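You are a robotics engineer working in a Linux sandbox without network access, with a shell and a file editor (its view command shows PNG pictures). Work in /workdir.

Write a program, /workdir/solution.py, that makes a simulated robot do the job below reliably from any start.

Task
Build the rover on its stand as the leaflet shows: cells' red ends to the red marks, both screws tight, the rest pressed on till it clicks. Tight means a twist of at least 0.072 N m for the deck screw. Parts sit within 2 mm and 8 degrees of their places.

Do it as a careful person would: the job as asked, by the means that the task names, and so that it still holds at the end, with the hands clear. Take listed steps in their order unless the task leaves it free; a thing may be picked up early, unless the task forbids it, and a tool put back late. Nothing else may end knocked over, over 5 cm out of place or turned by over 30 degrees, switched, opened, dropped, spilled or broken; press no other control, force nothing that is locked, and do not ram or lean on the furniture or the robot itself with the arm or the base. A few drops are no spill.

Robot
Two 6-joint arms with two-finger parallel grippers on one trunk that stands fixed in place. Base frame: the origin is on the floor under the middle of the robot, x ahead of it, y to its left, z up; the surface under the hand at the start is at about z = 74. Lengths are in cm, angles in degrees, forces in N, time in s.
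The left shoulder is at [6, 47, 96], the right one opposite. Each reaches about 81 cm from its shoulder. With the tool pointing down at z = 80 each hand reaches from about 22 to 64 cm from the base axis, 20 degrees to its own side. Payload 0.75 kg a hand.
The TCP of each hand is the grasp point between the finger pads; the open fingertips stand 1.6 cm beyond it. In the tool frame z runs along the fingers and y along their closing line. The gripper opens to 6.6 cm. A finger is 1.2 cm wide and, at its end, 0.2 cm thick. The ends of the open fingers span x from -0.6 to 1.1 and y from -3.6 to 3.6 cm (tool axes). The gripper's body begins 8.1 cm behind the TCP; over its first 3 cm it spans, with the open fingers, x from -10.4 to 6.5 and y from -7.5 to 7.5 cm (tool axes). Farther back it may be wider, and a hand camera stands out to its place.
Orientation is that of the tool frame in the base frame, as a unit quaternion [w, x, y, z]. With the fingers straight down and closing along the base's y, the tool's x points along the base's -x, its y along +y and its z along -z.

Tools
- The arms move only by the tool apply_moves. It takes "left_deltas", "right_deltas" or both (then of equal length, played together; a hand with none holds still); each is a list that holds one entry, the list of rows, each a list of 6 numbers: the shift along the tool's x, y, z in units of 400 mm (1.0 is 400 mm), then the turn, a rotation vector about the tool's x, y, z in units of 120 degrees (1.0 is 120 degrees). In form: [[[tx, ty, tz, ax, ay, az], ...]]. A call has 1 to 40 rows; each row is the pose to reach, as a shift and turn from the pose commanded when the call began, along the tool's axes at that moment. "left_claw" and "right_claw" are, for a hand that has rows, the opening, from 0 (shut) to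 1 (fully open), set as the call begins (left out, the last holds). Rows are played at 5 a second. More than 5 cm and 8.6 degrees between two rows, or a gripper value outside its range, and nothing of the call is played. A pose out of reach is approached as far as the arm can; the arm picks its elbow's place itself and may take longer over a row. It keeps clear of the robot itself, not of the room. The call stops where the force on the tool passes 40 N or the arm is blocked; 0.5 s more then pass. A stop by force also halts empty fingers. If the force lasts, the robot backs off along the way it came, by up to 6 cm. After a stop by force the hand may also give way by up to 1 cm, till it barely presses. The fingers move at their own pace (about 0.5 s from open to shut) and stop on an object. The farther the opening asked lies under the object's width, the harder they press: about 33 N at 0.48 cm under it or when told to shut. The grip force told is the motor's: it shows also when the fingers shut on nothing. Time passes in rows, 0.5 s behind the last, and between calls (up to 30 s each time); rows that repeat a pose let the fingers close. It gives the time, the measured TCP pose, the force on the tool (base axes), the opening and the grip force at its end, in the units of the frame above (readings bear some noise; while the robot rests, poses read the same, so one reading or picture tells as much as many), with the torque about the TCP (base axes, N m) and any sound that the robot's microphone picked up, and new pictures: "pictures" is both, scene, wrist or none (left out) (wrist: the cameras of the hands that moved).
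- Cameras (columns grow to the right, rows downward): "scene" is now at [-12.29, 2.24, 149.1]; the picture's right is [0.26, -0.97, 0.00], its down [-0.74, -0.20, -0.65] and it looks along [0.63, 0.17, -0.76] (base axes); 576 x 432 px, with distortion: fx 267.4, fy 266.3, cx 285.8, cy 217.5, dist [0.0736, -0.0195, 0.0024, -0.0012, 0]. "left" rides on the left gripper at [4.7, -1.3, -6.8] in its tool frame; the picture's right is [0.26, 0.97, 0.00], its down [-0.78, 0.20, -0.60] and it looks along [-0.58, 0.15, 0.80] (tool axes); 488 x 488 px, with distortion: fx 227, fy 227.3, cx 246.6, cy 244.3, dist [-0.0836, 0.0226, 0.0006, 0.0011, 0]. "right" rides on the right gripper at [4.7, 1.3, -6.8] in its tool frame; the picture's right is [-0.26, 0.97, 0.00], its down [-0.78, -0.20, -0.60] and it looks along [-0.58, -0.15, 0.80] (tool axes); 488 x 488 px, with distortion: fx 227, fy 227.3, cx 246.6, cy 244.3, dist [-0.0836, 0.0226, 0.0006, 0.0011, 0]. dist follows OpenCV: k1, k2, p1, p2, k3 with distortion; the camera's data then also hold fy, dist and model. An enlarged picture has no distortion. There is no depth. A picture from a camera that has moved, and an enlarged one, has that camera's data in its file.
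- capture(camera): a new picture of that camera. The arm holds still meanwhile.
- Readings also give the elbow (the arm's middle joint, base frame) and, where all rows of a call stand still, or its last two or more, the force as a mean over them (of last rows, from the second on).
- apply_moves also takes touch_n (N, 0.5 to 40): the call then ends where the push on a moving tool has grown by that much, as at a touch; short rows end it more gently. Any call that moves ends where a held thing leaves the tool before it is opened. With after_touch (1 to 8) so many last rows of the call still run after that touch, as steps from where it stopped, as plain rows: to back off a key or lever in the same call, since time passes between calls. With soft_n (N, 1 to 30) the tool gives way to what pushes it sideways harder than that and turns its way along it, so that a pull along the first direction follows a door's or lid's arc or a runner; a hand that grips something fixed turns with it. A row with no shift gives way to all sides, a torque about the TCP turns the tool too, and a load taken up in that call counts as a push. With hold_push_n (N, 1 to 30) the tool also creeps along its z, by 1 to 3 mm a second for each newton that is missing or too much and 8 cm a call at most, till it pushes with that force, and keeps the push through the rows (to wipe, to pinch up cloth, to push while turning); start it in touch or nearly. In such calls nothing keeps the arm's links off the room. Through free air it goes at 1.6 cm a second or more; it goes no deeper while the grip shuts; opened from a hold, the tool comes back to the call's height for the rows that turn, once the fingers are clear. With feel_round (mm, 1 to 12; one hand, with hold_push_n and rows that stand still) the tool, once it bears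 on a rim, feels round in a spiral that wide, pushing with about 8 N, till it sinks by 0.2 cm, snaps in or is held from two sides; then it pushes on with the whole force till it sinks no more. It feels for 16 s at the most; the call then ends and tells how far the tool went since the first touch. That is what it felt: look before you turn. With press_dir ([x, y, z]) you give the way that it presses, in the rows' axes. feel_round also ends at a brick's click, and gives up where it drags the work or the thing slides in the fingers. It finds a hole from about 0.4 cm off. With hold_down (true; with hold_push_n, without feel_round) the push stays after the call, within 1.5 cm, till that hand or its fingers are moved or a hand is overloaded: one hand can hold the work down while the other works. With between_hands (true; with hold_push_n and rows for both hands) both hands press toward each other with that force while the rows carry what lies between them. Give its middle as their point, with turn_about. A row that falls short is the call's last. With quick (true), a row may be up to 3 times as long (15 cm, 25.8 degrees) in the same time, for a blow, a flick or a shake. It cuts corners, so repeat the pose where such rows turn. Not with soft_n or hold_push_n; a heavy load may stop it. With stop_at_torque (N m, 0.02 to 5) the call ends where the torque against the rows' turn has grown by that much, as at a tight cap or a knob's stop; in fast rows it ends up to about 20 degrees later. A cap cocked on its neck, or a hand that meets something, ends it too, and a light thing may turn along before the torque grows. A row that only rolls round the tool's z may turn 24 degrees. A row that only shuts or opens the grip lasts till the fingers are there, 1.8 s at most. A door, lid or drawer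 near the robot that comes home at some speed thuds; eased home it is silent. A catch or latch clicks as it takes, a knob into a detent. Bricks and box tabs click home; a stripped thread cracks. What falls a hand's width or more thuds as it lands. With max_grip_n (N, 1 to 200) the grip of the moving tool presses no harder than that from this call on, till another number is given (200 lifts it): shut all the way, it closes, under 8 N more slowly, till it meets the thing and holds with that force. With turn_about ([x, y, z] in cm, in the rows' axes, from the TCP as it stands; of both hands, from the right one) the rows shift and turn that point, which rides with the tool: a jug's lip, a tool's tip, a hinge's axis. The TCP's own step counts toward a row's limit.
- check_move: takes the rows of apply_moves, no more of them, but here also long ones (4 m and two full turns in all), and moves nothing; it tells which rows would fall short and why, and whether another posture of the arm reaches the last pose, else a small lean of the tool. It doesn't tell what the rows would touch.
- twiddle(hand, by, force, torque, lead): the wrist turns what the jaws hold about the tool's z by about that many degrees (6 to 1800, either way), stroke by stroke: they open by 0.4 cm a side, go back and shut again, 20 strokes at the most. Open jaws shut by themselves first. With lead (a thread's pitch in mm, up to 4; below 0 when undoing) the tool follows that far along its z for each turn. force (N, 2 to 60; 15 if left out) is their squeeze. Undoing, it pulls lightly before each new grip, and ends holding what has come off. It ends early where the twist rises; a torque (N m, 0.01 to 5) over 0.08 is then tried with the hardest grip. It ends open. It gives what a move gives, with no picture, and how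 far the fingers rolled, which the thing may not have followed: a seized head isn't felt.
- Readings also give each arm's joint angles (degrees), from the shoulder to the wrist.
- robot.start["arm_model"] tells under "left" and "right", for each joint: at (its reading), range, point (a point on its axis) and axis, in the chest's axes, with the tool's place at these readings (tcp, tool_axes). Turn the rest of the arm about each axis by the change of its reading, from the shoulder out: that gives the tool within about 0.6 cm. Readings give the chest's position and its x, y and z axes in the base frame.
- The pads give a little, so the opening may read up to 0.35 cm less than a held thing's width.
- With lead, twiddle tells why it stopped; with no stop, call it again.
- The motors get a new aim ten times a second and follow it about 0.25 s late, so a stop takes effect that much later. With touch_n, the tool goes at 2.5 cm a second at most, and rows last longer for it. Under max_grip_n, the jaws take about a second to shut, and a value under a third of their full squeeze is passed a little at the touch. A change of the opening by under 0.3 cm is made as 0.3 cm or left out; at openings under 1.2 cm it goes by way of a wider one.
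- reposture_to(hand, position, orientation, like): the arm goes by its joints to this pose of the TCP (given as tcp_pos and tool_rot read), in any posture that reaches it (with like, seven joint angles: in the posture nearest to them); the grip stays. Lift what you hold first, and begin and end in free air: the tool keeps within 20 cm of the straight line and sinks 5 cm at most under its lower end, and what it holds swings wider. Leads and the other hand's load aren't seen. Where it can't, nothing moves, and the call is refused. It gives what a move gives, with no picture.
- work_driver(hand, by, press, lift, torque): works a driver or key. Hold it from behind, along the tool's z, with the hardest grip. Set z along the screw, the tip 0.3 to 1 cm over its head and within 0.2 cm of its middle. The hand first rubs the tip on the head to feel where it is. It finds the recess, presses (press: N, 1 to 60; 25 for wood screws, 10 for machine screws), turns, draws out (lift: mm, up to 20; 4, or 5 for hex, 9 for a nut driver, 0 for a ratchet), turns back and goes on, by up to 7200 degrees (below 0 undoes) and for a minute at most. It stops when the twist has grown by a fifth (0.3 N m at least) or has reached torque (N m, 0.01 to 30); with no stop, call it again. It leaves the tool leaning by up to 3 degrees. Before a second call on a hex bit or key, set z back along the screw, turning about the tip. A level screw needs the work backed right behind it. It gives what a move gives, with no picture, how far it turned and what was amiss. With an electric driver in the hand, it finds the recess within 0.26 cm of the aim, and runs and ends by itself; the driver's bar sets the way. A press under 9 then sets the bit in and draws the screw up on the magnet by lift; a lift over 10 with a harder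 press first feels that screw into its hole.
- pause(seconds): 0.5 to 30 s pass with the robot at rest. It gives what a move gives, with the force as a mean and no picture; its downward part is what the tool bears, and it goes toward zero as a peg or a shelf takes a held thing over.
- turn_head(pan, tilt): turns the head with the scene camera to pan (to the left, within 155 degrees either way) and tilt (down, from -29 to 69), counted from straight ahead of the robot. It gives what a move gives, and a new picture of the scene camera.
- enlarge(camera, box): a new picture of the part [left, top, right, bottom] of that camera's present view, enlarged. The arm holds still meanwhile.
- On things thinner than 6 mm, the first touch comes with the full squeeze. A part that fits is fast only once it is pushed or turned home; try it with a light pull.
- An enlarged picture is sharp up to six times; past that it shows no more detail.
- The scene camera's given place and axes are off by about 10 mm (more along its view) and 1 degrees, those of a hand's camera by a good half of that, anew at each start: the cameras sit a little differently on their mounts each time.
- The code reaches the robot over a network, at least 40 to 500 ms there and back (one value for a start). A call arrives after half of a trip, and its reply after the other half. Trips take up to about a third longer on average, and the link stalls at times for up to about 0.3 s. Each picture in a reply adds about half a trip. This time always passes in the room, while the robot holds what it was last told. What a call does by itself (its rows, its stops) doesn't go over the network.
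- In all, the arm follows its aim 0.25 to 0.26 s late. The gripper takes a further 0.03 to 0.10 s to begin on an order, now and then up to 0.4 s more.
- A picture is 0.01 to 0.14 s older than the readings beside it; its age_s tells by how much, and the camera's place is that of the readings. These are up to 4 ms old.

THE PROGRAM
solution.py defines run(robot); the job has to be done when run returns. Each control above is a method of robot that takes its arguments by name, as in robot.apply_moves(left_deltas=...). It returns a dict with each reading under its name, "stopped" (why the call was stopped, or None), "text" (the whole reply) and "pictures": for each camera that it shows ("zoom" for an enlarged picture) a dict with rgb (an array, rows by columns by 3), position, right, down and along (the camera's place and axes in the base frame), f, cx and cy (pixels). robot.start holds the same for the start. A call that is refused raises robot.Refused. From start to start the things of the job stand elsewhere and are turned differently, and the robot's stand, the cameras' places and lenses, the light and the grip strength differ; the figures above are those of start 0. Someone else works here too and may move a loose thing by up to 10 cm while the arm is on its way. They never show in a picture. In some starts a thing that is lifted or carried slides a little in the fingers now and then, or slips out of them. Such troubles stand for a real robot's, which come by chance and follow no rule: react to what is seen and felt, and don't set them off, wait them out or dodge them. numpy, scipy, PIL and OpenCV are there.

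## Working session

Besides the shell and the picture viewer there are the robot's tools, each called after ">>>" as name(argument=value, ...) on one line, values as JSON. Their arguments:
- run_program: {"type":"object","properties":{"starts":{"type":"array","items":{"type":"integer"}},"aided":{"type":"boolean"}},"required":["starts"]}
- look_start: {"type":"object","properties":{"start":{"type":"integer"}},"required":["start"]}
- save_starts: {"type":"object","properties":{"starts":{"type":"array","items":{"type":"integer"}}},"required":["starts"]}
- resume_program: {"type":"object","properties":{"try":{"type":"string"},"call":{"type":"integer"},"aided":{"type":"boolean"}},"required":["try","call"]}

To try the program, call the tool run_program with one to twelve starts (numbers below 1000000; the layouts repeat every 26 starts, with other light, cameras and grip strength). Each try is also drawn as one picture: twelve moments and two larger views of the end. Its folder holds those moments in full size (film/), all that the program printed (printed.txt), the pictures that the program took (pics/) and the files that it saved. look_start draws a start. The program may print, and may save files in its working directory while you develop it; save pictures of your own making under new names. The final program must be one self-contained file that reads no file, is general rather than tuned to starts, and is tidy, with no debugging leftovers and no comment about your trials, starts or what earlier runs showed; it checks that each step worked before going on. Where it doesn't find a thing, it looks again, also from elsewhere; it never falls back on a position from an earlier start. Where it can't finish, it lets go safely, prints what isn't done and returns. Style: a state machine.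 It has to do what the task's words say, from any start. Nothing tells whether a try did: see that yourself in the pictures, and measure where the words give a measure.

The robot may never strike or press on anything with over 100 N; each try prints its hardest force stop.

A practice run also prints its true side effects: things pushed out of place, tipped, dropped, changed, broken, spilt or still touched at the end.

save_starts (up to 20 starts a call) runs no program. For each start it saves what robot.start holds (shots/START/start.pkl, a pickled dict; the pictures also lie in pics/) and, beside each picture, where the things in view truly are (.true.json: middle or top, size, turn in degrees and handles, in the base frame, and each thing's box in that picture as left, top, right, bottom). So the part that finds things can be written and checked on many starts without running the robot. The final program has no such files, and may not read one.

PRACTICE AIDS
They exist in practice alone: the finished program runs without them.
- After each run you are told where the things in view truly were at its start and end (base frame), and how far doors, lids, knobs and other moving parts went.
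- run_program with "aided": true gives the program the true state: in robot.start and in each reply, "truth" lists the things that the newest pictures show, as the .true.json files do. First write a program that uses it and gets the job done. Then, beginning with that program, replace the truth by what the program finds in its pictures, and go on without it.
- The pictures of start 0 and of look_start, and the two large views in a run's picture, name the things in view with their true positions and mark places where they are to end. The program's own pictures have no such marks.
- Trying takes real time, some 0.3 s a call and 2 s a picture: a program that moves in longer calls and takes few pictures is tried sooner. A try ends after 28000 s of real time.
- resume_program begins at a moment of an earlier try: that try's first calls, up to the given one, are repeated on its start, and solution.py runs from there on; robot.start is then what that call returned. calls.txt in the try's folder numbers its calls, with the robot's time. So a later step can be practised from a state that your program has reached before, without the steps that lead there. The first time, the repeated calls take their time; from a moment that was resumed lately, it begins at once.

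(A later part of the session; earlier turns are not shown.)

```bash
cd /workdir && cat src/d_vision.py
```

```text
# ---------------------------------------------------------------- vision

TINTS = np.array([  # for each of COLOURS: hue and its leeway, least and most saturation, least and most value
    (0, 999, -1, 0.13, 0.5, 9), (0, 999, -1, 0.2, -1, 0.36), (219, 50, 0.04, 0.2, 0.45, 1.0),
    (0, 999, -1, 0.2, 0.25, 0.72), (188, 14, 0.18, 1, -1, 9), (47, 8, 0.42, 1, -1, 9), (19, 7, 0.3, 1, -1, 9),
    (-2, 9, 0.33, 1, -1, 9), (130, 25, 0.25, 1, -1, 9), (214, 9, 0.33, 1, 0.4, 9), (227, 11, 0.2, 1, -1, 1.0),
    (33, 10, 0.16, 0.45, 0.3, 9), (0, 999, -1, 0.24, 0.2, 9), (300, 20, 0.35, 1, -1, 9)], np.float32)
BLACK, GLITTER = COLOURS.index("black"), COLOURS.index("glitter")
DIRECTIONS = 8


def ramp(x):
    return np.clip(x, 0, 1)


def tones(image):
    """Hue, saturation and value; the saturation of dark pixels is played down."""
    hsv = cv2.cvtColor(np.maximum(image, 0), cv2.COLOR_RGB2HSV)
    hsv[..., 1] *= hsv[..., 2] * 1.15 / (hsv[..., 2] + 0.15)
    return hsv


def likeness(hsv, colour):
    """How well tones match a colour (or an array of colours), from 0 to 1."""
    hue, leeway, s0, s1, v0, v1 = np.moveaxis(TINTS[colour], -1, 0)
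    h, s, v = np.moveaxis(hsv, -1, 0)
    return (ramp(2 - abs((h - hue + 180) % 360 - 180) / leeway) * ramp(1 + (s - s0) / np.clip(s0 / 2, 0.02, 0.12))
            * ramp(1 + (s1 - s) / 0.1) * ramp(1 + np.minimum(v - v0, v1 - v) / 0.18))


def table_tint(rgb):
    """The colour cast of a picture in which the table is the main bright thing."""
    px = rgb[::3, ::3].reshape(-1, 3).astype(float)
    px = px[px.max(1) < 252] if (px.max(1) < 252).any() else px
    px = px[px.sum(1) >= np.percentile(px.sum(1), 60)] + 1
    px /= px.mean(1, keepdims=True)
    tint = np.median(px, axis=0)
    for width in (0.08, 0.04, 0.03):
        tint = np.average(px, axis=0, weights=np.exp(-((px - tint) ** 2).sum(1) / width ** 2) + 1e-9)
    return tint


def balanced(rgb, tint):
    """A picture in which the well-lit table is white."""
    image = rgb.astype(np.float32) / np.float32(tint)
    px = image[::4, ::4].reshape(-1, 3)
    value = px.max(1)
    plain = value[(value - px.min(1) < 0.15 * value) & (value > 90)]
    return image / np.float32(np.percentile(plain, 80) if len(plain) > 0.02 * len(px) else 200)


class View:
    """A picture without distortion, and where its camera is taken to be."""

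    def __init__(self, image, focal, centre, eye):
        self.image, self.focal, self.centre, self.eye = image, focal, np.array(centre, float), eye
        self.size = np.array(image.shape[1::-1])

    def flat(self, points):
        """The pixels of points in the camera's frame."""
        return points[..., :2] / np.maximum(points[..., 2:], 0.05) * self.focal + self.centre

    def pixels(self, points):
        return self.flat(apply(inv(self.eye), points))

    def rays(self, pixels):
        return np.c_[(pixels - self.centre) / self.focal, np.ones(len(pixels))]

    def ground(self, pixels, height):
        """The points at a height that pixels show."""
        rays = self.rays(pixels) @ self.eye[:3, :3].T
        return self.eye[:3, 3] + rays * (height - self.eye[2, 3]) / np.minimum(rays[:, 2:], -1e-3)

    def scale(self, point):
        """Pixels to the centimetre at a point."""
        return self.focal / max(apply(inv(self.eye), point)[2], 2.0)

    def within(self, pixels, margin=0):
        return ((pixels >= margin) & (pixels <= self.size - 1 - margin)).all(-1)

    def patch(self, low, high, scale):
        """A part of the picture at a smaller scale, or None if next to nothing of it is there."""
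        low, high = np.clip(low, 0, self.size).astype(int), np.clip(high, 0, self.size).astype(int)
        if (high - low).min() * scale < 12:
            return None
        image = self.image[low[1]:high[1], low[0]:high[0]]
        if scale < 1:
            image = cv2.resize(image, None, fx=scale, fy=scale, interpolation=cv2.INTER_AREA)
        return View(image, self.focal * scale, (self.centre - low + 0.5) * scale - 0.5, self.eye)

    def painted(self, scale):
        """The picture with a colour of their own on patches that glitter, as a screw does but not its shadow."""
        def disc(size):
            return cv2.getStructuringElement(cv2.MORPH_ELLIPSE, (int(size) | 1,) * 2)

        def closed(image, size):
            return cv2.morphologyEx(image, cv2.MORPH_CLOSE, disc(max(size * scale, 3)))

        value = cv2.GaussianBlur(self.image.mean(2), (0, 0), 0.7)
        ridges = closed(value, 0.36) + closed(-value, 0.36)
        mask = ramp((ridges - 2 * np.median(ridges) - 0.02) / 0.06) * ramp(2.5 - self.hsv[..., 1] / 0.1)
        mask = -closed(-closed(mask, 0.3), 0.28)[..., None]
        return View(np.float32(self.image * (1 - mask) + mask * [0.7, 0.1, 0.7]), self.focal, self.centre, self.eye)

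    def render(self, things, stride=1):
        """Inverse depth, index and colour of (shape, pose) pairs at every so many pixels."""
        grid = np.dstack(np.meshgrid(*[np.arange(0, n, stride) for n in self.size]))
        found = cast([(shape, inv(self.eye) @ t) for shape, t in things], self.rays(grid.reshape(-1, 2)))
        return [layer.reshape(grid.shape[:2]) for layer in found[:3]]

    def cover(self, things):
        """Notes the things that may hide, or lie behind, what is looked for."""
        self.stride = max(1, round(np.sqrt(self.size.prod()) / 130))
        near, _, self.behind = self.render(things, self.stride)
        self.front = ndimage.maximum_filter(near, 3)

    def covering(self, pixels):
        at = np.minimum(np.clip(pixels / self.stride + 0.5, 0, None).astype(int), np.array(self.front.shape[::-1]) - 1)
        return self.front[at[:, 1], at[:, 0]], self.behind[at[:, 1], at[:, 0]]

    def smooth(self):
        return cv2.GaussianBlur(np.sqrt(np.maximum(self.image, 0) + 0.05), (0, 0), 0.8)

    def hsv(self):
        return tones(cv2.GaussianBlur(self.image, (0, 0), 0.7))

    def shows(self, pixels, colours):
        at = np.clip(np.round(pixels).astype(int), 0, self.size - 1)
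        return likeness(self.hsv[at[:, 1], at[:, 0]], colours)

    def unexplained(self, things, margin):
        """A mask of the pixels that are not on the things, nor within a margin of them."""
        known = cv2.resize(np.uint8(self.render(things, 2)[1] >= 0), None, fx=2, fy=2)[:self.size[1], :self.size[0]]
        return 1 - cv2.dilate(known, np.ones((2 * margin + 1,) * 2))

    def layers(self, margin):
        """Maps of the colours, and of edges by their direction, with a margin round them."""
        gx, gy = (cv2.Sobel(self.smooth, -1, dx, 1 - dx) / 8 for dx in (1, 0))
        xx, xy, yy = (gx * gx).sum(2), (gx * gy).sum(2), (gy * gy).sum(2)
        total = xx + yy + 0.0008
        along = cv2.GaussianBlur(np.dstack([(xx - yy) / total, 2 * xy / total]), (0, 0), 1.0)
        maps = [likeness(self.hsv, k) for k in range(len(COLOURS))]
        maps += [along @ np.float32([np.cos(a), np.sin(a)]) for a in np.arange(DIRECTIONS) * 2 * np.pi / DIRECTIONS]
        return np.pad(np.float32(maps), ((0, 0), (margin, margin), (margin, margin)))


class Sketch:
    """What a view should show of a shape at a pose: points on its edges and on its faces."""

    def __init__(self, view, shape, t, edges=150, faces=200):
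        local = inv(view.eye) @ t
        a, b = shape.points[shape.ends[:, 0]], shape.points[shape.ends[:, 1]]
        facing = np.einsum("ekj,ej->ek", shape.normals, inv(local)[:3, 3] - a) > 0
        drawn = (facing[:, 0] != facing[:, 1]) | (shape.sharp & facing[:, 0])
        a, b = a[drawn], b[drawn]
        pa, pb = apply(local, a), apply(local, b)
        ua, ub = view.flat(pa), view.flat(pb)
        length = np.linalg.norm(ub - ua, axis=1) * (np.minimum(pa[:, 2], pb[:, 2]) > 1) + 1e-6
        length = np.minimum(length, view.size.max())
        total = np.cumsum(length)
        marks = np.arange(1, max(total[-1], 2), max(2.0, total[-1] / (2.5 * edges)))
        k = np.minimum(np.searchsorted(total, marks), len(total) - 1)
        points = b[k] + (a[k] - b[k]) * ((total[k] - marks) / length[k])[:, None]
        seen = apply(local, points)
        at, normal = view.flat(seen), unit((ub - ua)[k])[:, ::-1] * [1, -1]
        corners = np.clip(view.flat(apply(local, shape.points)), 0, view.size - 1)
        low, high = corners.min(0), corners.max(0)
        spots = low + (high - low) * (np.arange(faces)[:, None] * [0.754878, 0.569840] % 1)
        n = len(at)
        near, _, colour, face = cast([(shape, local)],
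                                     view.rays(np.vstack([at, at - 1.2 * normal, at + 1.2 * normal, spots])))
        depth, sides, across = near[:3 * n].reshape(3, n), colour[n:3 * n].reshape(2, n), face[n:3 * n].reshape(2, n, 3)
        real = (depth[0] * (seen[:, 2] - 0.03) < 1) & (sides.max(0) >= 0) & (
            (sides[0] != sides[1]) | ((across[0] * across[1]).sum(1) < 0.85)
            | (abs(depth[1] - depth[2]) * seen[:, 2] ** 2 > 0.25 + 4 * seen[:, 2] / view.focal))
        front, behind = view.covering(at)
        keep = real & view.within(at, 3) & (front * (seen[:, 2] - 0.25) < 1)
        keep &= (sides.min(0) >= 0) | (behind != BLACK) | (sides.max(0) != BLACK)
        flip = sides[0] < 0
        normal[flip], sides[:, flip] = -normal[flip], sides[::-1, flip]
        self.share = keep.sum() / max(real.sum(), 1)
        self.points, self.at, self.normal = points[keep], at[keep], normal[keep]
        self.inner, self.outer, self.behind = sides[0, keep], sides[1, keep], behind[keep]
        keep = (colour[3 * n:] >= 0) & (view.covering(spots)[0] < near[3 * n:])
        self.spots, self.colours = spots[keep], colour[3 * n:][keep]
        weights = np.bincount(self.colours)[self.colours] ** -0.5
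        self.weights = weights / max(weights.sum(), 1e-9)

    def slide(self, windows):
        """The best score, and its shift, as the sketch slides over the windows of a view's layers."""
        if len(self.at) < 8 or len(self.spots) < 4:
            return -9.0, np.zeros(2)
        radius = windows.shape[-1] // 2
        rim = (self.outer < 0) & (self.behind != self.inner)
        way = np.round(np.arctan2(self.normal[:, 1], self.normal[:, 0]) / np.pi * DIRECTIONS).astype(int) % DIRECTIONS
        at = np.round(np.vstack([self.at, self.spots, (self.at + 2.5 * self.normal)[rim]])).astype(int)
        layer = np.r_[len(COLOURS) + way, self.colours, self.inner[rim]]
        weight = np.r_[np.full(len(way), 1 / len(way)), self.weights, np.full(rim.sum(), -0.6 / max(rim.sum(), 1))]
        at = np.clip(at, 0, np.array(windows.shape[2:0:-1]) - 1)
        score = np.tensordot(np.float32(weight), windows[layer, at[:, 1], at[:, 0]], 1)
        best = np.unravel_index(score.argmax(), score.shape)
        return float(score[best]), np.array(best[::-1], float) - radius

    def match(self, view, at, radius):
        """For each edge point, how far along its normal the picture's edge lies, and how clear it is."""
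        steps = np.arange(-radius - 3, radius + 3.01, 0.5)
        line = at[:, None] + self.normal[:, None] * steps[:, None]
        side = 1.2 * self.normal[:, None, ::-1] * [1, -1]
        profile = sum(cv2.remap(view.smooth, np.float32(line + k * side), None, cv2.INTER_CUBIC,
                                borderMode=cv2.BORDER_REPLICATE) for k in (-1, 0, 1)) / 3
        slope = np.linalg.norm(profile[:, 2:] - profile[:, :-2], axis=2)[:, 4:-4]
        hsv = tones(profile ** 2 - 0.05)
        inner, outer = (likeness(hsv, np.maximum(c, 0)[:, None]) for c in (self.inner, self.outer))
        lead = inner - outer * (self.outer >= 0)[:, None]
        agree = np.where((self.inner == self.outer)[:, None], np.minimum(inner[:, 2:-10], inner[:, 10:-2]),
                         ramp(lead[:, 2:-10] - lead[:, 10:-2]))
        peak = (slope[:, 1:-1] >= slope[:, :-2]) & (slope[:, 1:-1] >= slope[:, 2:])
        score = peak * np.minimum(slope[:, 1:-1], 0.08) ** 0.7 * (0.4 + agree) * np.exp(-(steps[6:-6] / radius) ** 2)
        k, rows = score.argmax(1), np.arange(len(at))
        before, top, after = (slope[rows, k + d] for d in range(3))
        offset = steps[6:-6][k] + 0.25 * np.clip((before - after) / np.minimum(before - 2 * top + after, -1e-6), -1, 1)
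        return offset, ramp((top - 0.008) / 0.03) * (score.max(1) > 0)


class Fit:
    """A pose found in a view, with a score from 0 to 1 and the information about a step at the shape's centre."""

    def __init__(self, t, score, information, share):
        self.pose, self.score, self.information, self.share = t, score, information, share


def pixel_rates(view, points, centre):
    """How the pixels of points move with a step about a centre: (n, 2, 6)."""
    seen = apply(inv(view.eye), points)
    out = np.zeros((len(seen), 2, 3))
    out[:, 0, 0] = out[:, 1, 1] = 1
    out[:, :, 2] = -seen[:, :2] / seen[:, 2:]
    out = (out * (view.focal / seen[:, 2, None, None])) @ view.eye[:3, :3].T
    return np.concatenate([out, np.radians(np.cross((points - centre)[:, None], out))], axis=2)


def refine(view, shape, t, expected, prior, radii, edges):
    """Draws a pose onto the picture's edges; the prior is the information about the expected pose."""
    for radius in radii:
        sketch = Sketch(view, shape, t, edges)
        if len(sketch.at) < 10 or not len(sketch.spots):
            return None
        for _ in range(4):
            centre, points = apply(t, shape.centre), apply(t, sketch.points)
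            offset, clear = sketch.match(view, view.pixels(points), radius)
            slopes = np.einsum("nk,nkj->nj", sketch.normal, pixel_rates(view, points, centre))
            pull, step = prior @ step_to(t, expected, shape.centre), np.zeros(6)
            for width in (radius, radius / 1.5, radius / 2, radius / 2):
                weight = clear / (1 + ((offset - slopes @ step) / width) ** 2) ** 2 * 3 / radius
                information = slopes.T @ (slopes * weight[:, None])
                step = np.linalg.solve(information + prior, slopes.T @ (weight * offset) + pull)
            t = nudged(t, centre, step)
            if np.std(slopes @ step) < 0.06:
                break
    counts = np.where(sketch.inner == sketch.outer, 0.4, 1.0)
    on_edges = np.average(np.sqrt(clear) * np.exp(-((offset - slopes @ step) / 1.2) ** 2), weights=counts)
    in_colour = sketch.weights @ view.shows(sketch.spots, sketch.colours)
    rim = (sketch.outer < 0) & (sketch.behind < 0)
    beyond = (sketch.at + (2 + 0.2 * view.scale(centre)) * sketch.normal)[rim]
    spill = view.shows(beyond, sketch.inner[rim]).sum() / (rim.sum() + 10)
    away = step_to(t, expected, shape.centre)
    score = np.sqrt(on_edges * in_colour) - 0.5 * spill - 0.004 * away @ prior @ away
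    return Fit(t, float(score), information / 10, sketch.share)


def locate(view, shape, guesses, reach, spread, others=(), tries=3, sampled=False):
    """The best fit of a shape within a reach (cm) of some guessed poses, or None.

    The spread is the uncertainty of a guess: six deviations, or their covariance.
    Sampled guesses are only points to start from: the first is the one that is expected."""
    spread = np.diag(np.square(spread)) if np.ndim(spread) == 1 else spread
    prior, centre = np.linalg.inv(spread), apply(guesses[0], shape.centre)
    scale = view.scale(centre)
    corners = np.vstack([view.pixels(apply(t, shape.points[::3])) for t in guesses])
    low, high = corners.min(0) - (reach + 0.3) * scale - 6, corners.max(0) + (reach + 0.3) * scale + 6
    finest = min(1.0, max(45.0, 90 / shape.radius) / scale)
    shrink = min(finest, max(7.0, 22 / shape.radius, 7 / reach) / scale)
    sizes = np.geomspace(shrink, finest, int(np.log2(finest / shrink) + 1.8))
    if view.patch(low, high, shrink) is None:
        return None
    if GLITTER in shape.colours:
        finest = min(finest, 60 / scale)
        fine = view.patch(low, high, finest).painted(scale * finest)
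        levels = [fine.patch((0, 0), fine.size, size) for size in (min(shrink / finest, 1), 1)]
    else:
        levels = [view.patch(low, high, size) for size in sizes]
    coarse = levels[0]
    coarse.cover(others)
    radius = int(np.ceil(reach * scale * shrink))
    windows = sliding_window_view(coarse.layers(radius), (2 * radius + 1,) * 2, axis=(1, 2))
    edges = int(np.clip(12 * len(shape.planes), 100, 500))
    slides = [Sketch(coarse, shape, t, edges // 2).slide(windows) for t in guesses]
    fits = []
    for k in np.argsort([-score for score, _ in slides])[:tries]:
        if slides[k][0] < max(0.25, 0.8 * max(score for score, _ in slides)):
            break
        centre = apply(guesses[k], shape.centre)
        slopes = pixel_rates(coarse, centre[None], centre)[0]
        t = nudged(guesses[k], centre, spread @ slopes.T @ np.linalg.solve(slopes @ spread @ slopes.T, slides[k][1]))
        expected = guesses[0] if sampled else guesses[k]
        fits.append((refine(coarse, shape, t, expected, prior, (3, 1.5), edges), expected))
    for level in levels[1:]:
        level.cover(others)
        best = max((fit.score for fit, _ in fits if fit), default=0)
        fits = [(refine(level, shape, fit.pose, expected, prior, (3, 1.5), 2 * edges), expected)
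                for fit, expected in fits if fit and fit.score > best - 0.1]
    return max((fit for fit, _ in fits if fit), key=lambda fit: fit.score, default=None)


def seeds(view, colour, size, height, others, allowed, count):
    """Places at a height where a view shows a patch of a colour, about size cm across, that the others don't explain."""
    scale = view.scale(view.ground(view.size[None] / 2, height)[0])
    view = view.painted(scale) if colour == "glitter" else view
    small = view.patch((0, 0), view.size, min(1.0, max(3.0, 7 / size) / scale))
    blur = size * scale * small.focal / view.focal / 2.5
    strength = likeness(small.hsv, COLOURS.index(colour))
    if colour in ("glitter", "black"):
        around = cv2.morphologyEx(small.hsv[..., 2], cv2.MORPH_CLOSE, np.ones((int(blur * 3) | 1,) * 2))
        strength = strength * ramp((around - 0.4) / 0.4)
    strength = strength * small.unexplained(others, 1)
    blob = cv2.GaussianBlur(strength, (0, 0), blur) - 0.9 * cv2.GaussianBlur(strength, (0, 0), 2 * blur)
    rows, columns = np.nonzero((blob == ndimage.maximum_filter(blob, int(blur * 4) | 1)) & (blob > 0.02))
    order = np.argsort(-blob[rows, columns])
    places = small.ground(np.c_[columns, rows][order], height)
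    return places[allowed(places)][:count]


def yawed(rests, place, step=15):
    """Resting poses at a place on the table, turned all round."""
    return [shift(place[0], place[1], TABLE_TOP) @ spin(0, 0, yaw) @ rest for rest in rests for yaw in range(0, 360, step)]


def search(view, kind, rests, others, allowed, count, sway=0.3):
    """Yields fits of a part that lies on the table where the view shows its colour."""
    shape = SHAPES[kind]
    size = np.sqrt(np.prod(np.sort(shape.high - shape.low)[1:])) * 0.75
    height = TABLE_TOP + apply(rests[0], shape.centre)[2]
    slope = 6 if kind == "deck" else 2
    for place in seeds(view, LOOKS[kind][0], size, height, others, allowed, count):
        fit = locate(view, shape, yawed(rests, place, 10 if shape.radius > 4 else 15), 0.3 + 0.7 * shape.radius,
                     (3, 3, sway, slope, slope, 10), others)
        if fit and fit.share > 0.3:
            yield fit


def lumps(view, others, allowed):
    """Shapes for what else lies on the table: low wooden rests, and soft things."""
    small = view.patch((0, 0), view.size, 0.5)
    free, out = small.unexplained(others, 1), []
    for colour, seen_height, height in (("wood", 0.7, 1.2), ("teal", 2.0, 5.0)):
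        mask = np.uint8(likeness(small.hsv, COLOURS.index(colour)) > 0.6) * free
        mask = cv2.morphologyEx(cv2.morphologyEx(mask, cv2.MORPH_OPEN, np.ones((3, 3))), cv2.MORPH_CLOSE, np.ones((5, 5)))
        for contour in cv2.findContours(mask, cv2.RETR_EXTERNAL, cv2.CHAIN_APPROX_SIMPLE)[0]:
            hull = cv2.convexHull(contour)[:, 0]
            low, high = (np.float32(small.ground(hull, TABLE_TOP + z)[:, :2]) for z in (0, seen_height))
            area, outline = cv2.intersectConvexConvex(low, high) if len(hull) > 2 else (0, None)
            if 3 < area < 900 and np.ptp(low, axis=0).max() < 45 and allowed(np.c_[low, low[:, 0]]).any():
                out.append(Shape(prism(outline[:, 0], (TABLE_TOP, TABLE_TOP + height), colour)))
    return out
```

```bash
cd /workdir && cat src/e_arm.py
```

```text
# ---------------------------------------------------------------- cameras and arms

class Trouble(Exception):
    """A step did not work out."""


def camera_pose(picture):
    return pose(np.c_[picture["right"], picture["down"], picture["along"]], picture["position"])


class Camera:
    def __init__(self, robot, name):
        first = robot.start["pictures"][name]
        self.robot, self.name, self.tint = robot, name, table_tint(first["rgb"])
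        self.size, self.focal = np.array(first["rgb"].shape[1::-1]), first["f"]
        self.centre, self.bulge = np.array([first["cx"], first["cy"]]), first.get("dist", (0, 0))

    def enlarged(self, slopes):
        """An enlarged picture that holds the rays (x, y, 1) with these slopes."""
        slopes = np.clip(slopes, -1.3, 1.3)
        r2 = (slopes ** 2).sum(1, keepdims=True)
        pixels = slopes * (1 + self.bulge[0] * r2 + self.bulge[1] * r2 ** 2) * self.focal + self.centre
        low, high = np.clip(pixels.min(0), 0, self.size), np.clip(pixels.max(0), 0, self.size)
        half = self.size / 2 * np.clip(((high - low) / self.size).max(), 1 / 6, 0.96)
        middle = np.clip((low + high) / 2, half, self.size - half)
        window = [int(round(v)) for v in np.r_[middle - half, middle + half]]
        return self.robot.enlarge(camera=self.name, box=window)["pictures"]["zoom"]

    def look(self, eye, points, margin):
        """A view of points, with a margin (cm) round them."""
        seen = apply(inv(eye), points)
        depth = np.maximum(seen[:, 2:], 0.5)
        picture = self.enlarged(np.vstack([(seen[:, :2] + m) / depth for m in (-margin, margin)]))
        return View(balanced(picture["rgb"], self.tint), picture["f"], (picture["cx"] - 0.5, picture["cy"] - 0.5), eye)


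FULL_OPENING = 6.6
TIPS = shift(0.3, 0, 1.7)  # the frame of the fingertips in that of the tool
STIFFNESS = np.radians([185.0, 200, 325, 63, 70, 20])  # N m a degree
HAND_MIDDLE = np.array([0, 0, -10.0])
FAST, SLOW = (4.0, 7.0), (0.5, 2.0)  # cm and degrees a row

# What is learnt about an arm from pictures: where its base stands, the zeros of its joints, how the camera sits,
# what is left over at the present place, and how the load sits in the fingers.
BASE, ZEROS, MOUNT, LOCAL, GRIP = (np.arange(6) + 6 * k for k in range(5))
DOUBTS = np.array([(1.3, 1.3, 0.3, 0.3, 0.3, 0.8), (0.7, 0.4, 0.4, 3.5, 1.5, 2.2), (0.35, 0.35, 0.6, 0.5, 0.6, 0.6),
                   (0.025, 0.025, 0.025, 0.08, 0.08, 0.08), (0, 0, 0, 0, 0, 0)])

# How far the motors stop short of their aims: by a bias and a band of friction, both growing with the hand's lever.
BIAS, BIAS_RATE = np.array([(0, 0.13, -0.31, 0, 0, 0), (0, 3.17, 0, 4.6, 2.5, 0)])
BAND, BAND_RATE = np.array([(0.14, 0.33, 0.33, 0.14, 0.15, 0.16), (0, 1.58, 0, 0, 0, 0)])
SCATTER = np.array([0.15, 0.25, 0.3, 0.45, 0.4, 0.45])

# Spheres that cover the hand, in the frame of the fingertips. Those of the fingers, mostly mere points, move with them.
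HAND_SPHERES = np.array([(0, y, -11.5, 2.1) for y in (-5.8, -2.9, 0, 2.9, 5.8)] + [
    (-0.2, 0, -15, 3.8), (-0.2, 0, -18.5, 3.6), (-5.2, 0, -14, 2.6), (-8.3, 0, -13.2, 2.8), (3.8, 0, -12.5, 2.4),
    (4.5, -1.3, -9.5, 1.6), (4.5, 1.3, -9.5, 1.6)])
FINGER_SPHERES = np.array([(x, y, -back, 0) for back in (0, 0.4, 0.9, 1.5, 2.2, 3, 4)
                           for x in np.linspace(-0.5 - 0.365 * back, 0.5 + 0.195 * back, 3 if back < 2 else 4)
                           for y in (0.103 * back, 0.143 + 0.448 * back)]
                          + [(x, 1.7, -back, 1.4) for back in (5.8, 8) for x in (-1.6, 0.6)])


def hand_spheres(tips, opening):
    """Centres (..., n, 3) and radii of the spheres of a hand at poses (..., 4, 4) of its fingertips."""
    local = np.vstack([HAND_SPHERES, FINGER_SPHERES, FINGER_SPHERES * [1, -1, 1, 1]])
    sides = np.repeat([0, 0.5, -0.5], [len(HAND_SPHERES), len(FINGER_SPHERES), len(FINGER_SPHERES)])
    centres = local[:, :3] + (np.asarray(opening)[..., None] * sides)[..., None] * EY
    return centres @ np.swapaxes(tips[..., :3, :3], -1, -2) + tips[..., None, :3, 3], local[:, 3]


class Arm:
    """One arm. Its joints are the motors' angles; its poses are those of the true fingertips on the bench."""

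    def __init__(self, robot, hand):
        self.robot, self.hand, self.camera = robot, hand, Camera(robot, hand)
        self.state, self.doubt = np.zeros(DOUBTS.size), np.diag(DOUBTS.ravel() ** 2)
        self.bias, self.band, self.weight = BIAS.copy(), BAND.copy(), 0.0
        self.joints, self.load, self.seat, self.in_step, self.parked = None, None, np.eye(4), False, False
        self.read(robot.start)
        self.aim = self.reading
        self.mount = inv(self.reading @ TIPS) @ camera_pose(robot.start["pictures"][hand])

    def read(self, reply):
        w, x, y, z = reply[self.hand + "_tool_rot"]
        self.reading = pose(Rotation.from_quat([x, y, z, w]).as_matrix(), reply[self.hand + "_tcp_pos"])
        self.opening = reply[self.hand + "_gripper_width"]
        rough = np.delete(reply[self.hand + "_joint angles"], 2).astype(float)
        weights = 1 / np.repeat([0.012, 0.06], 3)
        slopes = rates(functools.partial(forward, self.hand), rough, np.zeros(3)) * weights[:, None]
        left_over = step_to(forward(self.hand, rough), self.reading, np.zeros(3)) * weights
        joints = rough + np.linalg.solve(slopes.T @ slopes + np.eye(6) / 0.03 ** 2, slopes.T @ left_over)
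        if self.joints is not None:
            self.forget(np.exp(-norm(joints - self.joints) / 60))
        self.joints = joints

    def forget(self, kept):
        """What was left over at one place holds less at another."""
        fade = np.ones(len(self.state))
        fade[LOCAL] = kept
        self.state = self.state * fade
        self.doubt = self.doubt * np.outer(fade, fade) + np.diag(DOUBTS.ravel() ** 2 * (1 - fade ** 2))

    def shaken(self, point):
        """The work, to which the arm's base is reckoned, may have slid a little about a point."""
        arm = SHOULDER[self.hand] - point
        ways = np.array([(0.1, 0, 0, 0, 0, 0), (0, 0.1, 0, 0, 0, 0), np.r_[np.radians(np.cross(EZ, arm)), EZ] * 0.6])
        self.doubt[np.ix_(BASE, BASE)] += ways.T @ ways

    def carry(self, load, seat=np.eye(4), doubts=np.zeros(6)):
        """Notes what the fingers hold, where, and how well that is known."""
        self.load, self.seat = load, seat
        self.state[GRIP] = self.doubt[GRIP] = self.doubt[:, GRIP] = 0
        self.doubt[GRIP, GRIP] = np.square(doubts)

    def base(self, state):
        return nudged(np.eye(4), SHOULDER[self.hand], state[BASE])

    def tips(self, joints=None, state=None):
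        joints, state = self.joints if joints is None else joints, self.state if state is None else state
        return self.base(state) @ forward(self.hand, joints + state[ZEROS]) @ TIPS @ exp6(state[LOCAL])

    def solve(self, tips):
        """The joints for poses of the fingertips; NaN out of reach."""
        return inverse(self.hand, inv(self.base(self.state)) @ tips @ inv(TIPS @ exp6(self.state[LOCAL]))) - self.state[ZEROS]

    def lens(self, state):
        return self.mount @ exp6(state[MOUNT])

    def eye(self, state=None):
        state = self.state if state is None else state
        return self.tips(None, state) @ self.lens(state)

    def held(self, state=None):
        """The pose of the load in the frame of the fingertips."""
        return nudged(self.seat, np.zeros(3), (self.state if state is None else state)[GRIP])

    def spread(self, predict, point):
        slopes = rates(predict, self.state, point)
        return slopes @ self.doubt @ slopes.T

    def learn(self, predict, seen, information, point, floor=(0.01, 0.1)):
        """Takes in that a pose, which depends on the state, was seen."""
        slopes = rates(predict, self.state, point)
        noise = np.linalg.inv(information + 1e-4 * np.eye(6)) + np.diag(np.repeat(floor, 3) ** 2)
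        gain = np.linalg.solve(slopes @ self.doubt @ slopes.T + noise, slopes @ self.doubt).T
        self.state = self.state + gain @ step_to(predict(self.state), seen, point)
        self.doubt = self.doubt - gain @ slopes @ self.doubt

    def fingers(self):
        """The fingers as (shape, pose) pairs."""
        return [(Shape(solids), self.tips()) for solids in finger_solids(self.opening)]

    def spheres(self, joints, opening=None):
        """Centres (..., n, 3) and radii of spheres that cover the arm and its load."""
        tips, (elbow, wrist) = self.tips(joints), links(self.hand, joints)[:2]
        centres, radii = hand_spheres(tips, self.opening if opening is None else opening)
        limbs = [wrist + (elbow - wrist) * share for share in np.linspace(0, 1, 7)]
        limbs += [elbow + (SHOULDER[self.hand] - elbow) * share for share in (0.17, 0.34, 0.5)]
        load = apply(self.held(), self.load.shape.hull) if self.load else np.zeros((0, 3))
        load = load @ np.swapaxes(tips[..., :3, :3], -1, -2) + tips[..., None, :3, 3]
        return (np.concatenate([centres, np.stack(limbs, -2), load], -2),
                np.r_[radii, np.full(len(limbs), 4.0), np.zeros(load.shape[-2])])

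    def yielding(self, joints, force, point=np.zeros(3)):
        """How far the aims have to lie beyond the joints to give a force at a point of the fingertips' frame."""
        return joint_torques(self.hand, joints, apply(TIPS, point), force) / STIFFNESS

    def aims(self, joints, ways):
        """The aims that bring the motors to these joints as they turn these ways."""
        lever = joint_torques(self.hand, joints, HAND_MIDDLE, EZ)
        return (joints + self.bias + BIAS_RATE * lever + (self.band + BAND_RATE * abs(lever)) * ways
                + self.yielding(joints, self.weight * EZ))

    def note_lags(self, aim, ways, travel):
        """Learns from where the motors came to rest after a move through free air."""
        miss = aim - self.aims(self.joints, ways)
        if abs(miss).max() > 4:
            self.in_step = False
            raise Trouble(f"the {self.hand} arm did not get where it was sent")
        usual = np.clip(miss, -SCATTER, SCATTER)
        self.bias += (0.8 * (miss - usual) + (0.15 if travel > 5 else 0.3) * usual) * abs(ways)
        self.band = np.clip(self.band + 0.05 * usual * ways, 0.6 * BAND, 1.5 * BAND)

    def play(self, aims, opening=None, **options):
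        """Sends tool poses as rows. Gives what was heard meanwhile."""
        steps = np.concatenate([self.aim[None], aims])
        parts = np.ceil(path_lengths(steps, 4.9, 8.4) + 1e-6).astype(int)
        aims = np.concatenate([between(a, b, n + 1)[1:] for a, b, n in zip(steps, steps[1:], parts)])
        if opening is not None:
            options[self.hand + "_claw"] = float(np.clip(opening / FULL_OPENING, 0, 1))
        heard = ""
        for some in np.array_split(aims, -(-len(aims) // 40)):
            rows = [(log6(inv(self.aim) @ t) / np.repeat([40, 120], 3)).tolist() for t in some]
            reply = self.robot.apply_moves(**{self.hand + "_deltas": [rows]}, **options)
            self.read(reply)
            self.aim, heard = some[-1], heard + str(reply.get("heard") or "")
            if reply["stopped"]:
                self.aim, self.in_step = self.reading, False
                raise Trouble(f"the {self.hand} arm was stopped: {reply['stopped']}")
        return heard

    def paced(self, path, pace):
        """Joints for the rows along a path, with a gentle start and end."""
        lengths = np.maximum(path_lengths(forward(self.hand, path), *pace), abs(np.diff(path, axis=0)).max(1) / 10)
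        along = np.r_[0, np.cumsum(lengths + 1e-9)]
        marks = along[-1] - np.array([0.5, 0.15, 0])
        if marks[0] > 0.6:
            marks = np.r_[np.linspace(0.4, marks[0], int(np.ceil(marks[0] - 0.4)) + 1)[:-1], marks]
        return np.transpose([np.interp(marks[marks > 0], along, column) for column in path.T])

    def follow(self, paths, pace=FAST, opening=None, free=True):
        """Moves along paths of joints, making up for the motors' friction."""
        before = self.joints
        rows = np.vstack([self.paced(path, pace) for path in paths])
        ways = np.tanh(np.diff(np.vstack([before, rows]), axis=0) / 0.004)
        aims = self.aims(np.vstack([before, rows, rows[[-1, -1]]]), np.vstack([0.7 * ways[0], ways, ways[[-1, -1]]]))
        heard = self.play(forward(self.hand, aims), opening)
        if free:
            steady = ways[-1] * (ways[-3:] * ways[-1] > 0.8).all(0)
            self.note_lags(aims[-1], steady, norm(self.joints - before))
        return heard

    def line(self, goal, start=None):
        """The joints on the straight way of the fingertips to a pose."""
        start = self.tips() if start is None else start
        path = self.solve(between(start, goal, int(path_lengths(np.array([start, goal]), 0.5, 2)[0]) + 3))
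        if joint_margin(path).min() < -2:
            raise Trouble(f"the {self.hand} arm can't reach")
        return path

    def slide(self, goal, pace=SLOW, **options):
        return self.follow([self.line(goal)], pace, **options)

    def settle(self, goal, within=(0.06, 0.5)):
        """Brings the fingertips to a pose close by, until the motors read it."""
        for _ in range(4):
            if path_lengths(np.array([self.tips(), goal]), *within)[0] < 1:
                break
            self.slide(goal)

    def push(self, goal, first, last, point, rows=4):
        """With the fingertips held up near a pose, changes the force that a point of their frame gives."""
        joints = self.solve(goal)
        yields = self.yielding(joints, np.linspace(first, last, rows + 1)[[*range(1, rows + 1), -1]], point)
        return self.play(forward(self.hand, self.aims(joints, np.tanh(yields / 0.2)) + yields))

    def set_opening(self, opening, **options):
        return self.play(np.array([self.aim] * 4), opening, **options)

    def renew_aim(self):
        """Gives the arm an aim that is known outright; the hand has to be in free air."""
        self.bias = BIAS.copy()
        aim = forward(self.hand, self.aims(self.joints, np.zeros(6)))
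        x, y, z, w = Rotation.from_matrix(aim[:3, :3]).as_quat().tolist()
        self.read(self.robot.reposture_to(hand=self.hand, position=aim[:3, 3].tolist(), orientation=[w, x, y, z],
                                          like=np.insert(self.joints, 2, 0).tolist()))
        self.aim, self.in_step = aim, True
```

```bash
cd /workdir && cat src/f_bench.py
```

```text
# ---------------------------------------------------------------- the bench

class Thing:
    def __init__(self, kind, t, shape=None, margin=0.0):
        self.kind, self.pose, self.shape, self.margin = kind, t, shape or SHAPES[kind], margin
        self.inspected = False

    @property
    def centre(self):
        return apply(self.pose, self.shape.centre)

    @property
    def points(self):
        return apply(self.pose, self.shape.hull)


def drawn(things):
    return [(thing.shape, thing.pose) for thing in things]


def gaps(things, centres, radii=0.0, most=3.0):
    """How far spheres (..., 3) are from the nearest of the things."""
    flat, radii = centres.reshape(-1, 3), np.broadcast_to(radii, centres.shape[:-1]).ravel()
    out = np.full(len(flat), most)
    for thing in things:
        points = apply(thing.pose, thing.shape.points)
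        near = np.arange(len(flat))
        for axis, low, high in zip(range(3), points.min(0), points.max(0)):
            near = near[abs(flat[near, axis] - (low + high) / 2) - thing.margin < (high - low) / 2 + radii[near] + out[near]]
        if len(near):
            distances = thing.shape.distance(apply(inv(thing.pose), flat[near]))
            out[near] = np.minimum(out[near], distances - radii[near] - thing.margin)
    return out.reshape(centres.shape[:-1])


def sweep(hand, start, goal):
    """The joints on a way between two postures: straight for the tool if the arm can do that."""
    joints = np.linspace(start, goal, int(abs(goal - start) @ [0.6, 0.6, 0.4, 0.25, 0.25, 0.15]) + 3)
    tools = forward(hand, joints)
    tools[:, :3, 3] = np.linspace(tools[0, :3, 3], tools[-1, :3, 3], len(tools))
    straight = inverse(hand, tools)
    least = min(0, joint_margin(start), joint_margin(goal)) - 0.01
    return straight if joint_margin(straight).min() > least and abs(np.diff(straight, axis=0)).max() < 6 else joints


GRIP_DOUBTS = np.array([0.15, 0.04, 0.15, 1.5, 4, 1.5])


class Bench:
    """What is known about the things on the bench, and how the arms get round them."""

    def __init__(self, robot):
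        self.robot, self.scene, self.eye = robot, Camera(robot, "scene"), None
        self.arms = [Arm(robot, hand) for hand in HANDS]
        self.fixtures = [Thing("platform", np.eye(4), margin=2.2)]
        self.fixtures += [Thing("turret", shift(*SHOULDER[hand]), margin=2.2) for hand in HANDS]
        self.loose, self.fitted, self.built, self.outline, self.holder, self.driver = [], [], None, None, None, None
        self.random = np.random.default_rng(0)

    @property
    def rover(self):
        return self.fitted[0].pose

    def things(self, without=()):
        return [thing for thing in self.fixtures + self.fitted + self.loose if thing not in without]

    def inside(self, places):
        """How far places lie within the part of the table on which the job is laid out."""
        return -(places[..., :2] @ self.outline[:, :2].T + self.outline[:, 2]).max(-1)

    @staticmethod
    def allowed(places):
        return (places[:, 0] > 17) & (places[:, 0] < 80) & (abs(places[:, 1]) < 70)

    def overview(self):
        """One large view of the bench, put together from enlarged pictures of the scene camera."""
        focal, centre, image = 1200.0, np.array([1020.0, 620.0]), np.zeros((1000, 2040, 3), np.float32)

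        def spread_out(picture, slopes):
            source = np.float32(slopes * picture["f"] + [picture["cx"] - 0.5, picture["cy"] - 0.5])
            return cv2.remap(picture["rgb"], source, None, cv2.INTER_CUBIC, borderMode=cv2.BORDER_REPLICATE)

        whole = self.scene.enlarged((np.array([(0, 0), (2040, 1000)]) - centre) / focal)
        for left, top in itertools.product(range(0, 2040, 510), range(0, 1000, 334)):
            tile = image[top:top + 334, left:left + 510]
            slopes = (np.dstack(np.meshgrid(*map(np.arange, tile.shape[1::-1]))) + [left, top] - centre) / focal
            picture = self.scene.enlarged(np.array([slopes[y, x] - 0.02 * np.array([2 * x + 1, 2 * y + 1])
                                                    for x in (0, -1) for y in (0, -1)]))
            tile[:] = spread_out(picture, slopes)
            tile *= np.median((spread_out(whole, slopes[::4, ::4]).sum(2) + 1.0) / (tile[::4, ::4].sum(2) + 1))
        view = View(image, focal, centre, camera_pose(picture) if self.eye is None else self.eye)
        (left, top), (right, bottom) = view.pixels([(62, 30, TABLE_TOP), (32, -15, TABLE_TOP)]).astype(int)
        middle = image[top:bottom, left:right]
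        self.scene.tint = table_tint(middle)
        view.image = image * np.float32(balanced(middle, self.scene.tint).mean((0, 1)) / middle.mean((0, 1)))
        return view

    def best_of(self, view, kind, guess_lists, reach, spread, least):
        fits = [locate(view, SHAPES[kind], guesses, reach, spread, drawn(self.things())) for guesses in guess_lists]
        best = max(filter(None, fits), key=lambda fit: fit.score, default=None)
        if not best or best.score < least:
            raise Trouble(f"the {kind} is not in sight")
        return best.pose

    def find_station(self, view):
        """Finds the chassis, levels the view by it, and finds the things that stay where they are."""
        del self.fixtures[3:], self.fitted[:]
        height = TABLE_TOP + PLATE_HEIGHT
        places = seeds(view, "teal", 9, height, drawn(self.things()), self.allowed, 4)
        seen = self.best_of(view, "chassis", [
            [shift(*place + (view.eye[:3, 3] - place) * nearer) @ spin(0, 0, yaw) for yaw in range(-110, -69, 5)
             for nearer in (-0.03, 0, 0.03)] for place in places], 5, (3, 3, 3, 1, 1, 3), 0.6)
        place = view.ground(view.pixels(seen[None, :3, 3]), height)[0]
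        rover = shift(*place) @ spin(0, 0, rotvec(seen)[2])
        self.eye = view.eye = rover @ inv(seen) @ view.eye
        self.add_to_rover(Thing("chassis", rover))
        self.fixtures.append(Thing("stand", rover))
        self.fixtures.append(Thing("leaflet", self.best_of(view, "leaflet", [
            [rover @ shift(x, y, -PLATE_HEIGHT) @ spin(0, 0, yaw) for yaw in range(-28, 29, 4)]
            for x in (-9, 0, 9) for y in (19, 28)], 7, (3, 3, 0.3, 0.5, 0.5, 3), 0.1)))
        places = seeds(view, "red", 7, TABLE_TOP + 18, drawn(self.things()), lambda p: p[:, 0] < 80, 3)
        holder = self.best_of(view, "driver in holder", [yawed([np.eye(4)], place, 8) for place in places],
                              4, (3, 3, 0.3, 0.5, 0.5, 10), 0.5)
        self.holder, self.driver = Thing("holder", holder), Thing("driver", holder @ IN_HOLDER)
        self.fixtures += [self.holder, self.driver]

    def find_parts(self, view, kind, count, rests, least, sway=0.3, hiding=()):
        """Adds up to so many parts of a kind that a view shows and that are not known yet."""
        fits, found = [], []
        for fit in search(view, kind, rests, drawn(self.things()) + list(hiding), self.allowed, count + 14, sway):
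            part = Thing(kind, laid(kind, fit.pose))
            seen = view.pixels(apply(fit.pose, part.shape.centre[None]))
            part.pose[:3, 3] += view.ground(seen, part.centre[2])[0] - part.centre
            solid_things = [thing for thing in self.things() if thing.kind != "lump" or kind == "screw"]
            if fit.score > least and gaps(solid_things, part.points).min() > (0.2 if kind == "screw" else -0.5):
                fits.append((fit.score, part))
                found = []
                for score, other in sorted(fits, key=lambda pair: -pair[0]):
                    if all(norm(other.centre - rival.centre) > 1 for _, rival in found):
                        found.append((score, other))
                if sum(score > 0.8 for score, _ in found) >= count:
                    break
        self.loose += [part for _, part in found[:count]]
        return [part for _, part in found[:count]]

    def missing(self, kind):
        return KIT[kind] - sum(thing.kind == kind for thing in self.things() + [arm.load for arm in self.arms if arm.load])

    def survey(self, view):
        """Finds the loose parts afresh."""
        self.loose = []
        self.fixtures = [thing for thing in self.fixtures if thing.kind != "lump"]
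        for rests, least in ((USUAL_RESTS, 0.6), (RESTS, 0.52)):
            for kind in KIT:
                if kind == "bumper" and rests is USUAL_RESTS:
                    self.fixtures += [Thing("lump", np.eye(4), shape, -0.2)
                                      for shape in lumps(view, drawn(self.things()), self.allowed)]
                if self.missing(kind) > 0:
                    self.find_parts(view, kind, self.missing(kind), rests[kind], least)
        if self.outline is None:
            self.outline = ConvexHull(np.vstack([thing.points[:, :2] for thing in self.things()[3:]])).equations

    def room(self, arm, joints, opening=None, without=()):
        """The least distance of an arm, at joints (..., 6), from the table, the things and the other arm."""
        centres, radii = arm.spheres(joints, opening)
        out = np.minimum(gaps(self.things(without), centres, radii), centres[..., 2] - radii - TABLE_TOP)
        other = self.arms[arm is self.arms[0]]
        if not other.parked:
            others, sizes = other.spheres(other.joints)
            apart = np.linalg.norm(centres[..., radii > 0, None, :] - others[sizes > 0], axis=-1) - sizes[sizes > 0]
            out[..., radii > 0] = np.minimum(out[..., radii > 0], apart.min(-1) - radii[radii > 0] - 3)
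        return out.min(-1)

    def route(self, arm, goal, opening=None):
        """Paths that lead an arm to a posture, clear of everything; a load is kept low and over the table."""
        ends = np.array([arm.joints, goal])
        end_room, end_places = self.room(arm, ends, opening), arm.tips(ends)[:, :3, 3]

        def spare(joints, wanted):
            away = np.linalg.norm(arm.tips(joints)[:, None, :3, 3] - end_places, axis=2)
            return self.room(arm, joints, opening) - np.minimum(wanted, (end_room - 0.15 + 0.15 * away).min(1))

        lifted = [arm.solve(shift(0, 0, up) @ tips) for tips in arm.tips(ends) for up in (2, 5, 10)]
        leaning = [q - (0, lean, 0, 0, 0, 0) for q in np.linspace(*ends, 5) for lean in (3, 7, 13, 21, 32)]
        stray = ends[0] + self.random.random((60, 6)) * (goal - ends[0]) + self.random.normal(
            (0, -12, 0, 0, 0, 0), (10, 12, 15, 25, 20, 25), (60, 6))
        ways = np.vstack([lifted, leaning, stray])
        ways = ways[joint_margin(ways) > 2]
        for wanted in (2.0, 1.0, 0.3):
            nodes = np.vstack([ends, ways[spare(ways, wanted) > 0]])
            places = arm.tips(nodes)[:, :3, 3]
            costs = np.linalg.norm(places[:, None] - places, axis=2) + 0.1 * abs(nodes[:, None] - nodes).sum(2) + 2
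            if arm.load:
                costs[:, 2:] += np.maximum(places[2:, 2] - end_places[:, 2].max(), 0) + 20 * (self.inside(places[2:]) < 0)
            queue, reached = [(0.0, 0.0, [0])], {}
            for _ in range(400):
                while queue and queue[0][2][-1] in reached:
                    heapq.heappop(queue)
                if not queue:
                    break
                _, spent, trail = heapq.heappop(queue)
                last = trail[-1]
                path = sweep(arm.hand, nodes[trail[-2]], nodes[last]) if last else None
                if last and spare(path, wanted).min() < 0:
                    continue
                reached[last] = path
                if last == 1:
                    return [reached[k] for k in trail[1:]]
                for k in set(range(len(nodes))) - set(reached):
                    heapq.heappush(queue, (spent + costs[last, k] + costs[k, 1], spent + costs[last, k], trail + [k]))
        raise Trouble(f"there is no free way for the {arm.hand} arm")

    def go(self, arm, joints, opening=None):
        widest = arm.opening if opening is None else max(opening, arm.opening)
        paths = self.route(arm, joints, widest)
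        arm.parked = False
        arm.follow(paths, opening=opening)

    def park(self, arm):
        """Takes an arm out of the way and out of the scene camera's sight."""
        rest = inverse(arm.hand, shift(32, SHOULDER[arm.hand][1] * 50 / 47, 112) @ spin(0, 180, 0))
        if not arm.parked:
            arm.follow(self.route(arm, rest) if self.fitted else [sweep(arm.hand, arm.joints, rest)])
        if not arm.in_step:
            arm.renew_aim()
        arm.parked = True

    def viewpoints(self, arm, point, distances, tilts=(0, 20, 40, 55)):
        """Free postures in which the fingers point at a place from some way off."""
        turns = [spin(0, 0, way) @ spin(0, 180 - tilt, 0) @ spin(0, 0, roll) for tilt in tilts
                 for way in range(0, 360 if tilt else 1, 30) for roll in range(0, 360, 30)]
        joints = arm.solve(np.array([shift(*point) @ t @ shift(0, 0, -d) for t in turns for d in distances]))
        joints = joints[(joint_margin(joints) > 8) & (joints[:, 2] > 30)]
        return joints[self.room(arm, joints) > 2.5]

    def clear_for(self, arm):
        """Parks the other arm."""
        self.park(self.arms[arm is self.arms[0]])

    def go_and_face(self, arm, point, distances, like=None):
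        """Brings a hand's camera to bear on a point, in a posture like a given one."""
        joints = self.viewpoints(arm, point, distances)
        if not len(joints):
            raise Trouble(f"the {arm.hand} arm can't get a view")
        like = arm.joints if like is None else like
        self.go(arm, joints[(np.linalg.norm(joints - like, axis=1) + 100 * arm.tips(joints)[:, 2, 2]).argmin()])

    def see_fingers(self, arm):
        """Learns how a hand's camera sits from where it shows the fingertips."""
        (shape, tips), eye = arm.fingers()[0], arm.eye()

        def predict(state):
            return eye @ inv(arm.lens(state))

        view = arm.camera.look(eye, apply(tips, shape.points), 0.8)
        fit = locate(view, shape, [tips], 1.0, arm.spread(predict, shape.centre) + np.diag([0.01] * 3 + [0.1] * 3),
                     arm.fingers()[1:])
        if fit and fit.score > 0.6:
            arm.learn(predict, fit.pose, fit.information, shape.centre, (0.03, 0.5))

    def see(self, arm, shape, predict, points, hiding, least, view=None):
        """Finds a shape whose pose depends on what is known of an arm, and learns from it. Gives the fit, or None."""
        expected = predict(arm.state)
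        spread = 2 * arm.spread(predict, shape.centre) + np.diag([0.03] * 3 + [0.3] * 3)
        reach = min(2 * np.sqrt(np.trace(spread[:3, :3])), 5)
        view = view or arm.camera.look(arm.eye(), points, min(reach, 3))
        for count, tries in ((6, 3), (24, 8)):
            steps = [np.zeros(6), *self.random.multivariate_normal(np.zeros(6), spread, count)]
            fit = locate(view, shape, [nudged(expected, apply(expected, shape.centre), step) for step in steps],
                         reach, spread, hiding, tries, True)
            if fit and fit.score > 0.78:
                break
        if not fit or fit.score < least:
            return None
        arm.learn(predict, fit.pose, fit.information, shape.centre, (0.012, 0.05 + 0.6 / shape.radius))
        return fit

    def see_rover(self, arm, points=None, view=None):
        """Learns where an arm is from a view of the rover, or of some points on it."""
        eye, rover = arm.eye(), self.rover
        hiding = arm.fingers() + ([(arm.load.shape, arm.tips() @ arm.held())] if arm.load else [])
        return self.see(arm, self.built, lambda state: eye @ inv(arm.eye(state)) @ rover,
                        apply(rover, self.built.hull) if points is None else points, hiding, 0.62, view)

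    def see_load(self, arm, view=None):
        """Learns how the load sits in the fingers."""
        eye, shape = arm.eye(), arm.load.shape
        arm.carry(arm.load, arm.held(), GRIP_DOUBTS)
        return self.see(arm, shape, lambda state: eye @ inv(arm.lens(state)) @ arm.held(state),
                        apply(arm.tips() @ arm.held(), shape.hull), arm.fingers() + drawn(self.things()), 0.5, view)

    def see_part(self, arm, part, reach):
        """Finds a loose part anew within a reach of where it was; a wide reach allows for any turn. True if it is there."""
        eye, shape, kind = arm.eye(), part.shape, part.kind
        view = arm.camera.look(eye, part.points, reach + 0.4)
        guesses = [part.pose]
        if reach > 1:
            guesses += yawed(RESTS[kind], part.centre, 10 if shape.radius > 4 else 15)
        slope = 6 if kind in PROPPED else 1.5
        fit = locate(view, shape, guesses, reach, (reach, reach, 0.3, slope, slope, 10),
                     arm.fingers() + drawn(self.things([part])), 6)
        if not fit or fit.score < 0.5 or fit.share < 0.25:
            return False
        seen, rest = inv(eye) @ fit.pose, laid(kind, fit.pose)
        if kind in PROPPED:
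            part.pose = fit.pose
        else:
            doubt = np.linalg.inv(fit.information + 1e-4 * np.eye(6)) + np.diag(np.square([30, 30, 0.08, 1.5, 1.5, 90]))
            arm.learn(lambda state: eye @ inv(arm.eye(state)) @ rest, fit.pose, np.linalg.inv(doubt), shape.centre)
            part.pose = laid(kind, arm.eye() @ seen)
            ray = apply(arm.eye() @ seen, shape.centre) - arm.eye()[:3, 3]
            part.pose[:3, 3] += arm.eye()[:3, 3] + ray * (part.centre[2] - arm.eye()[2, 3]) / ray[2] - part.centre
        part.inspected = True
        return True

    def add_to_rover(self, part):
        self.fitted.append(part)
        self.built = Shape([piece for thing in self.fitted if thing.kind != "screw"
                            for piece in moved(inv(self.rover) @ thing.pose, SOLIDS[thing.kind])])
```

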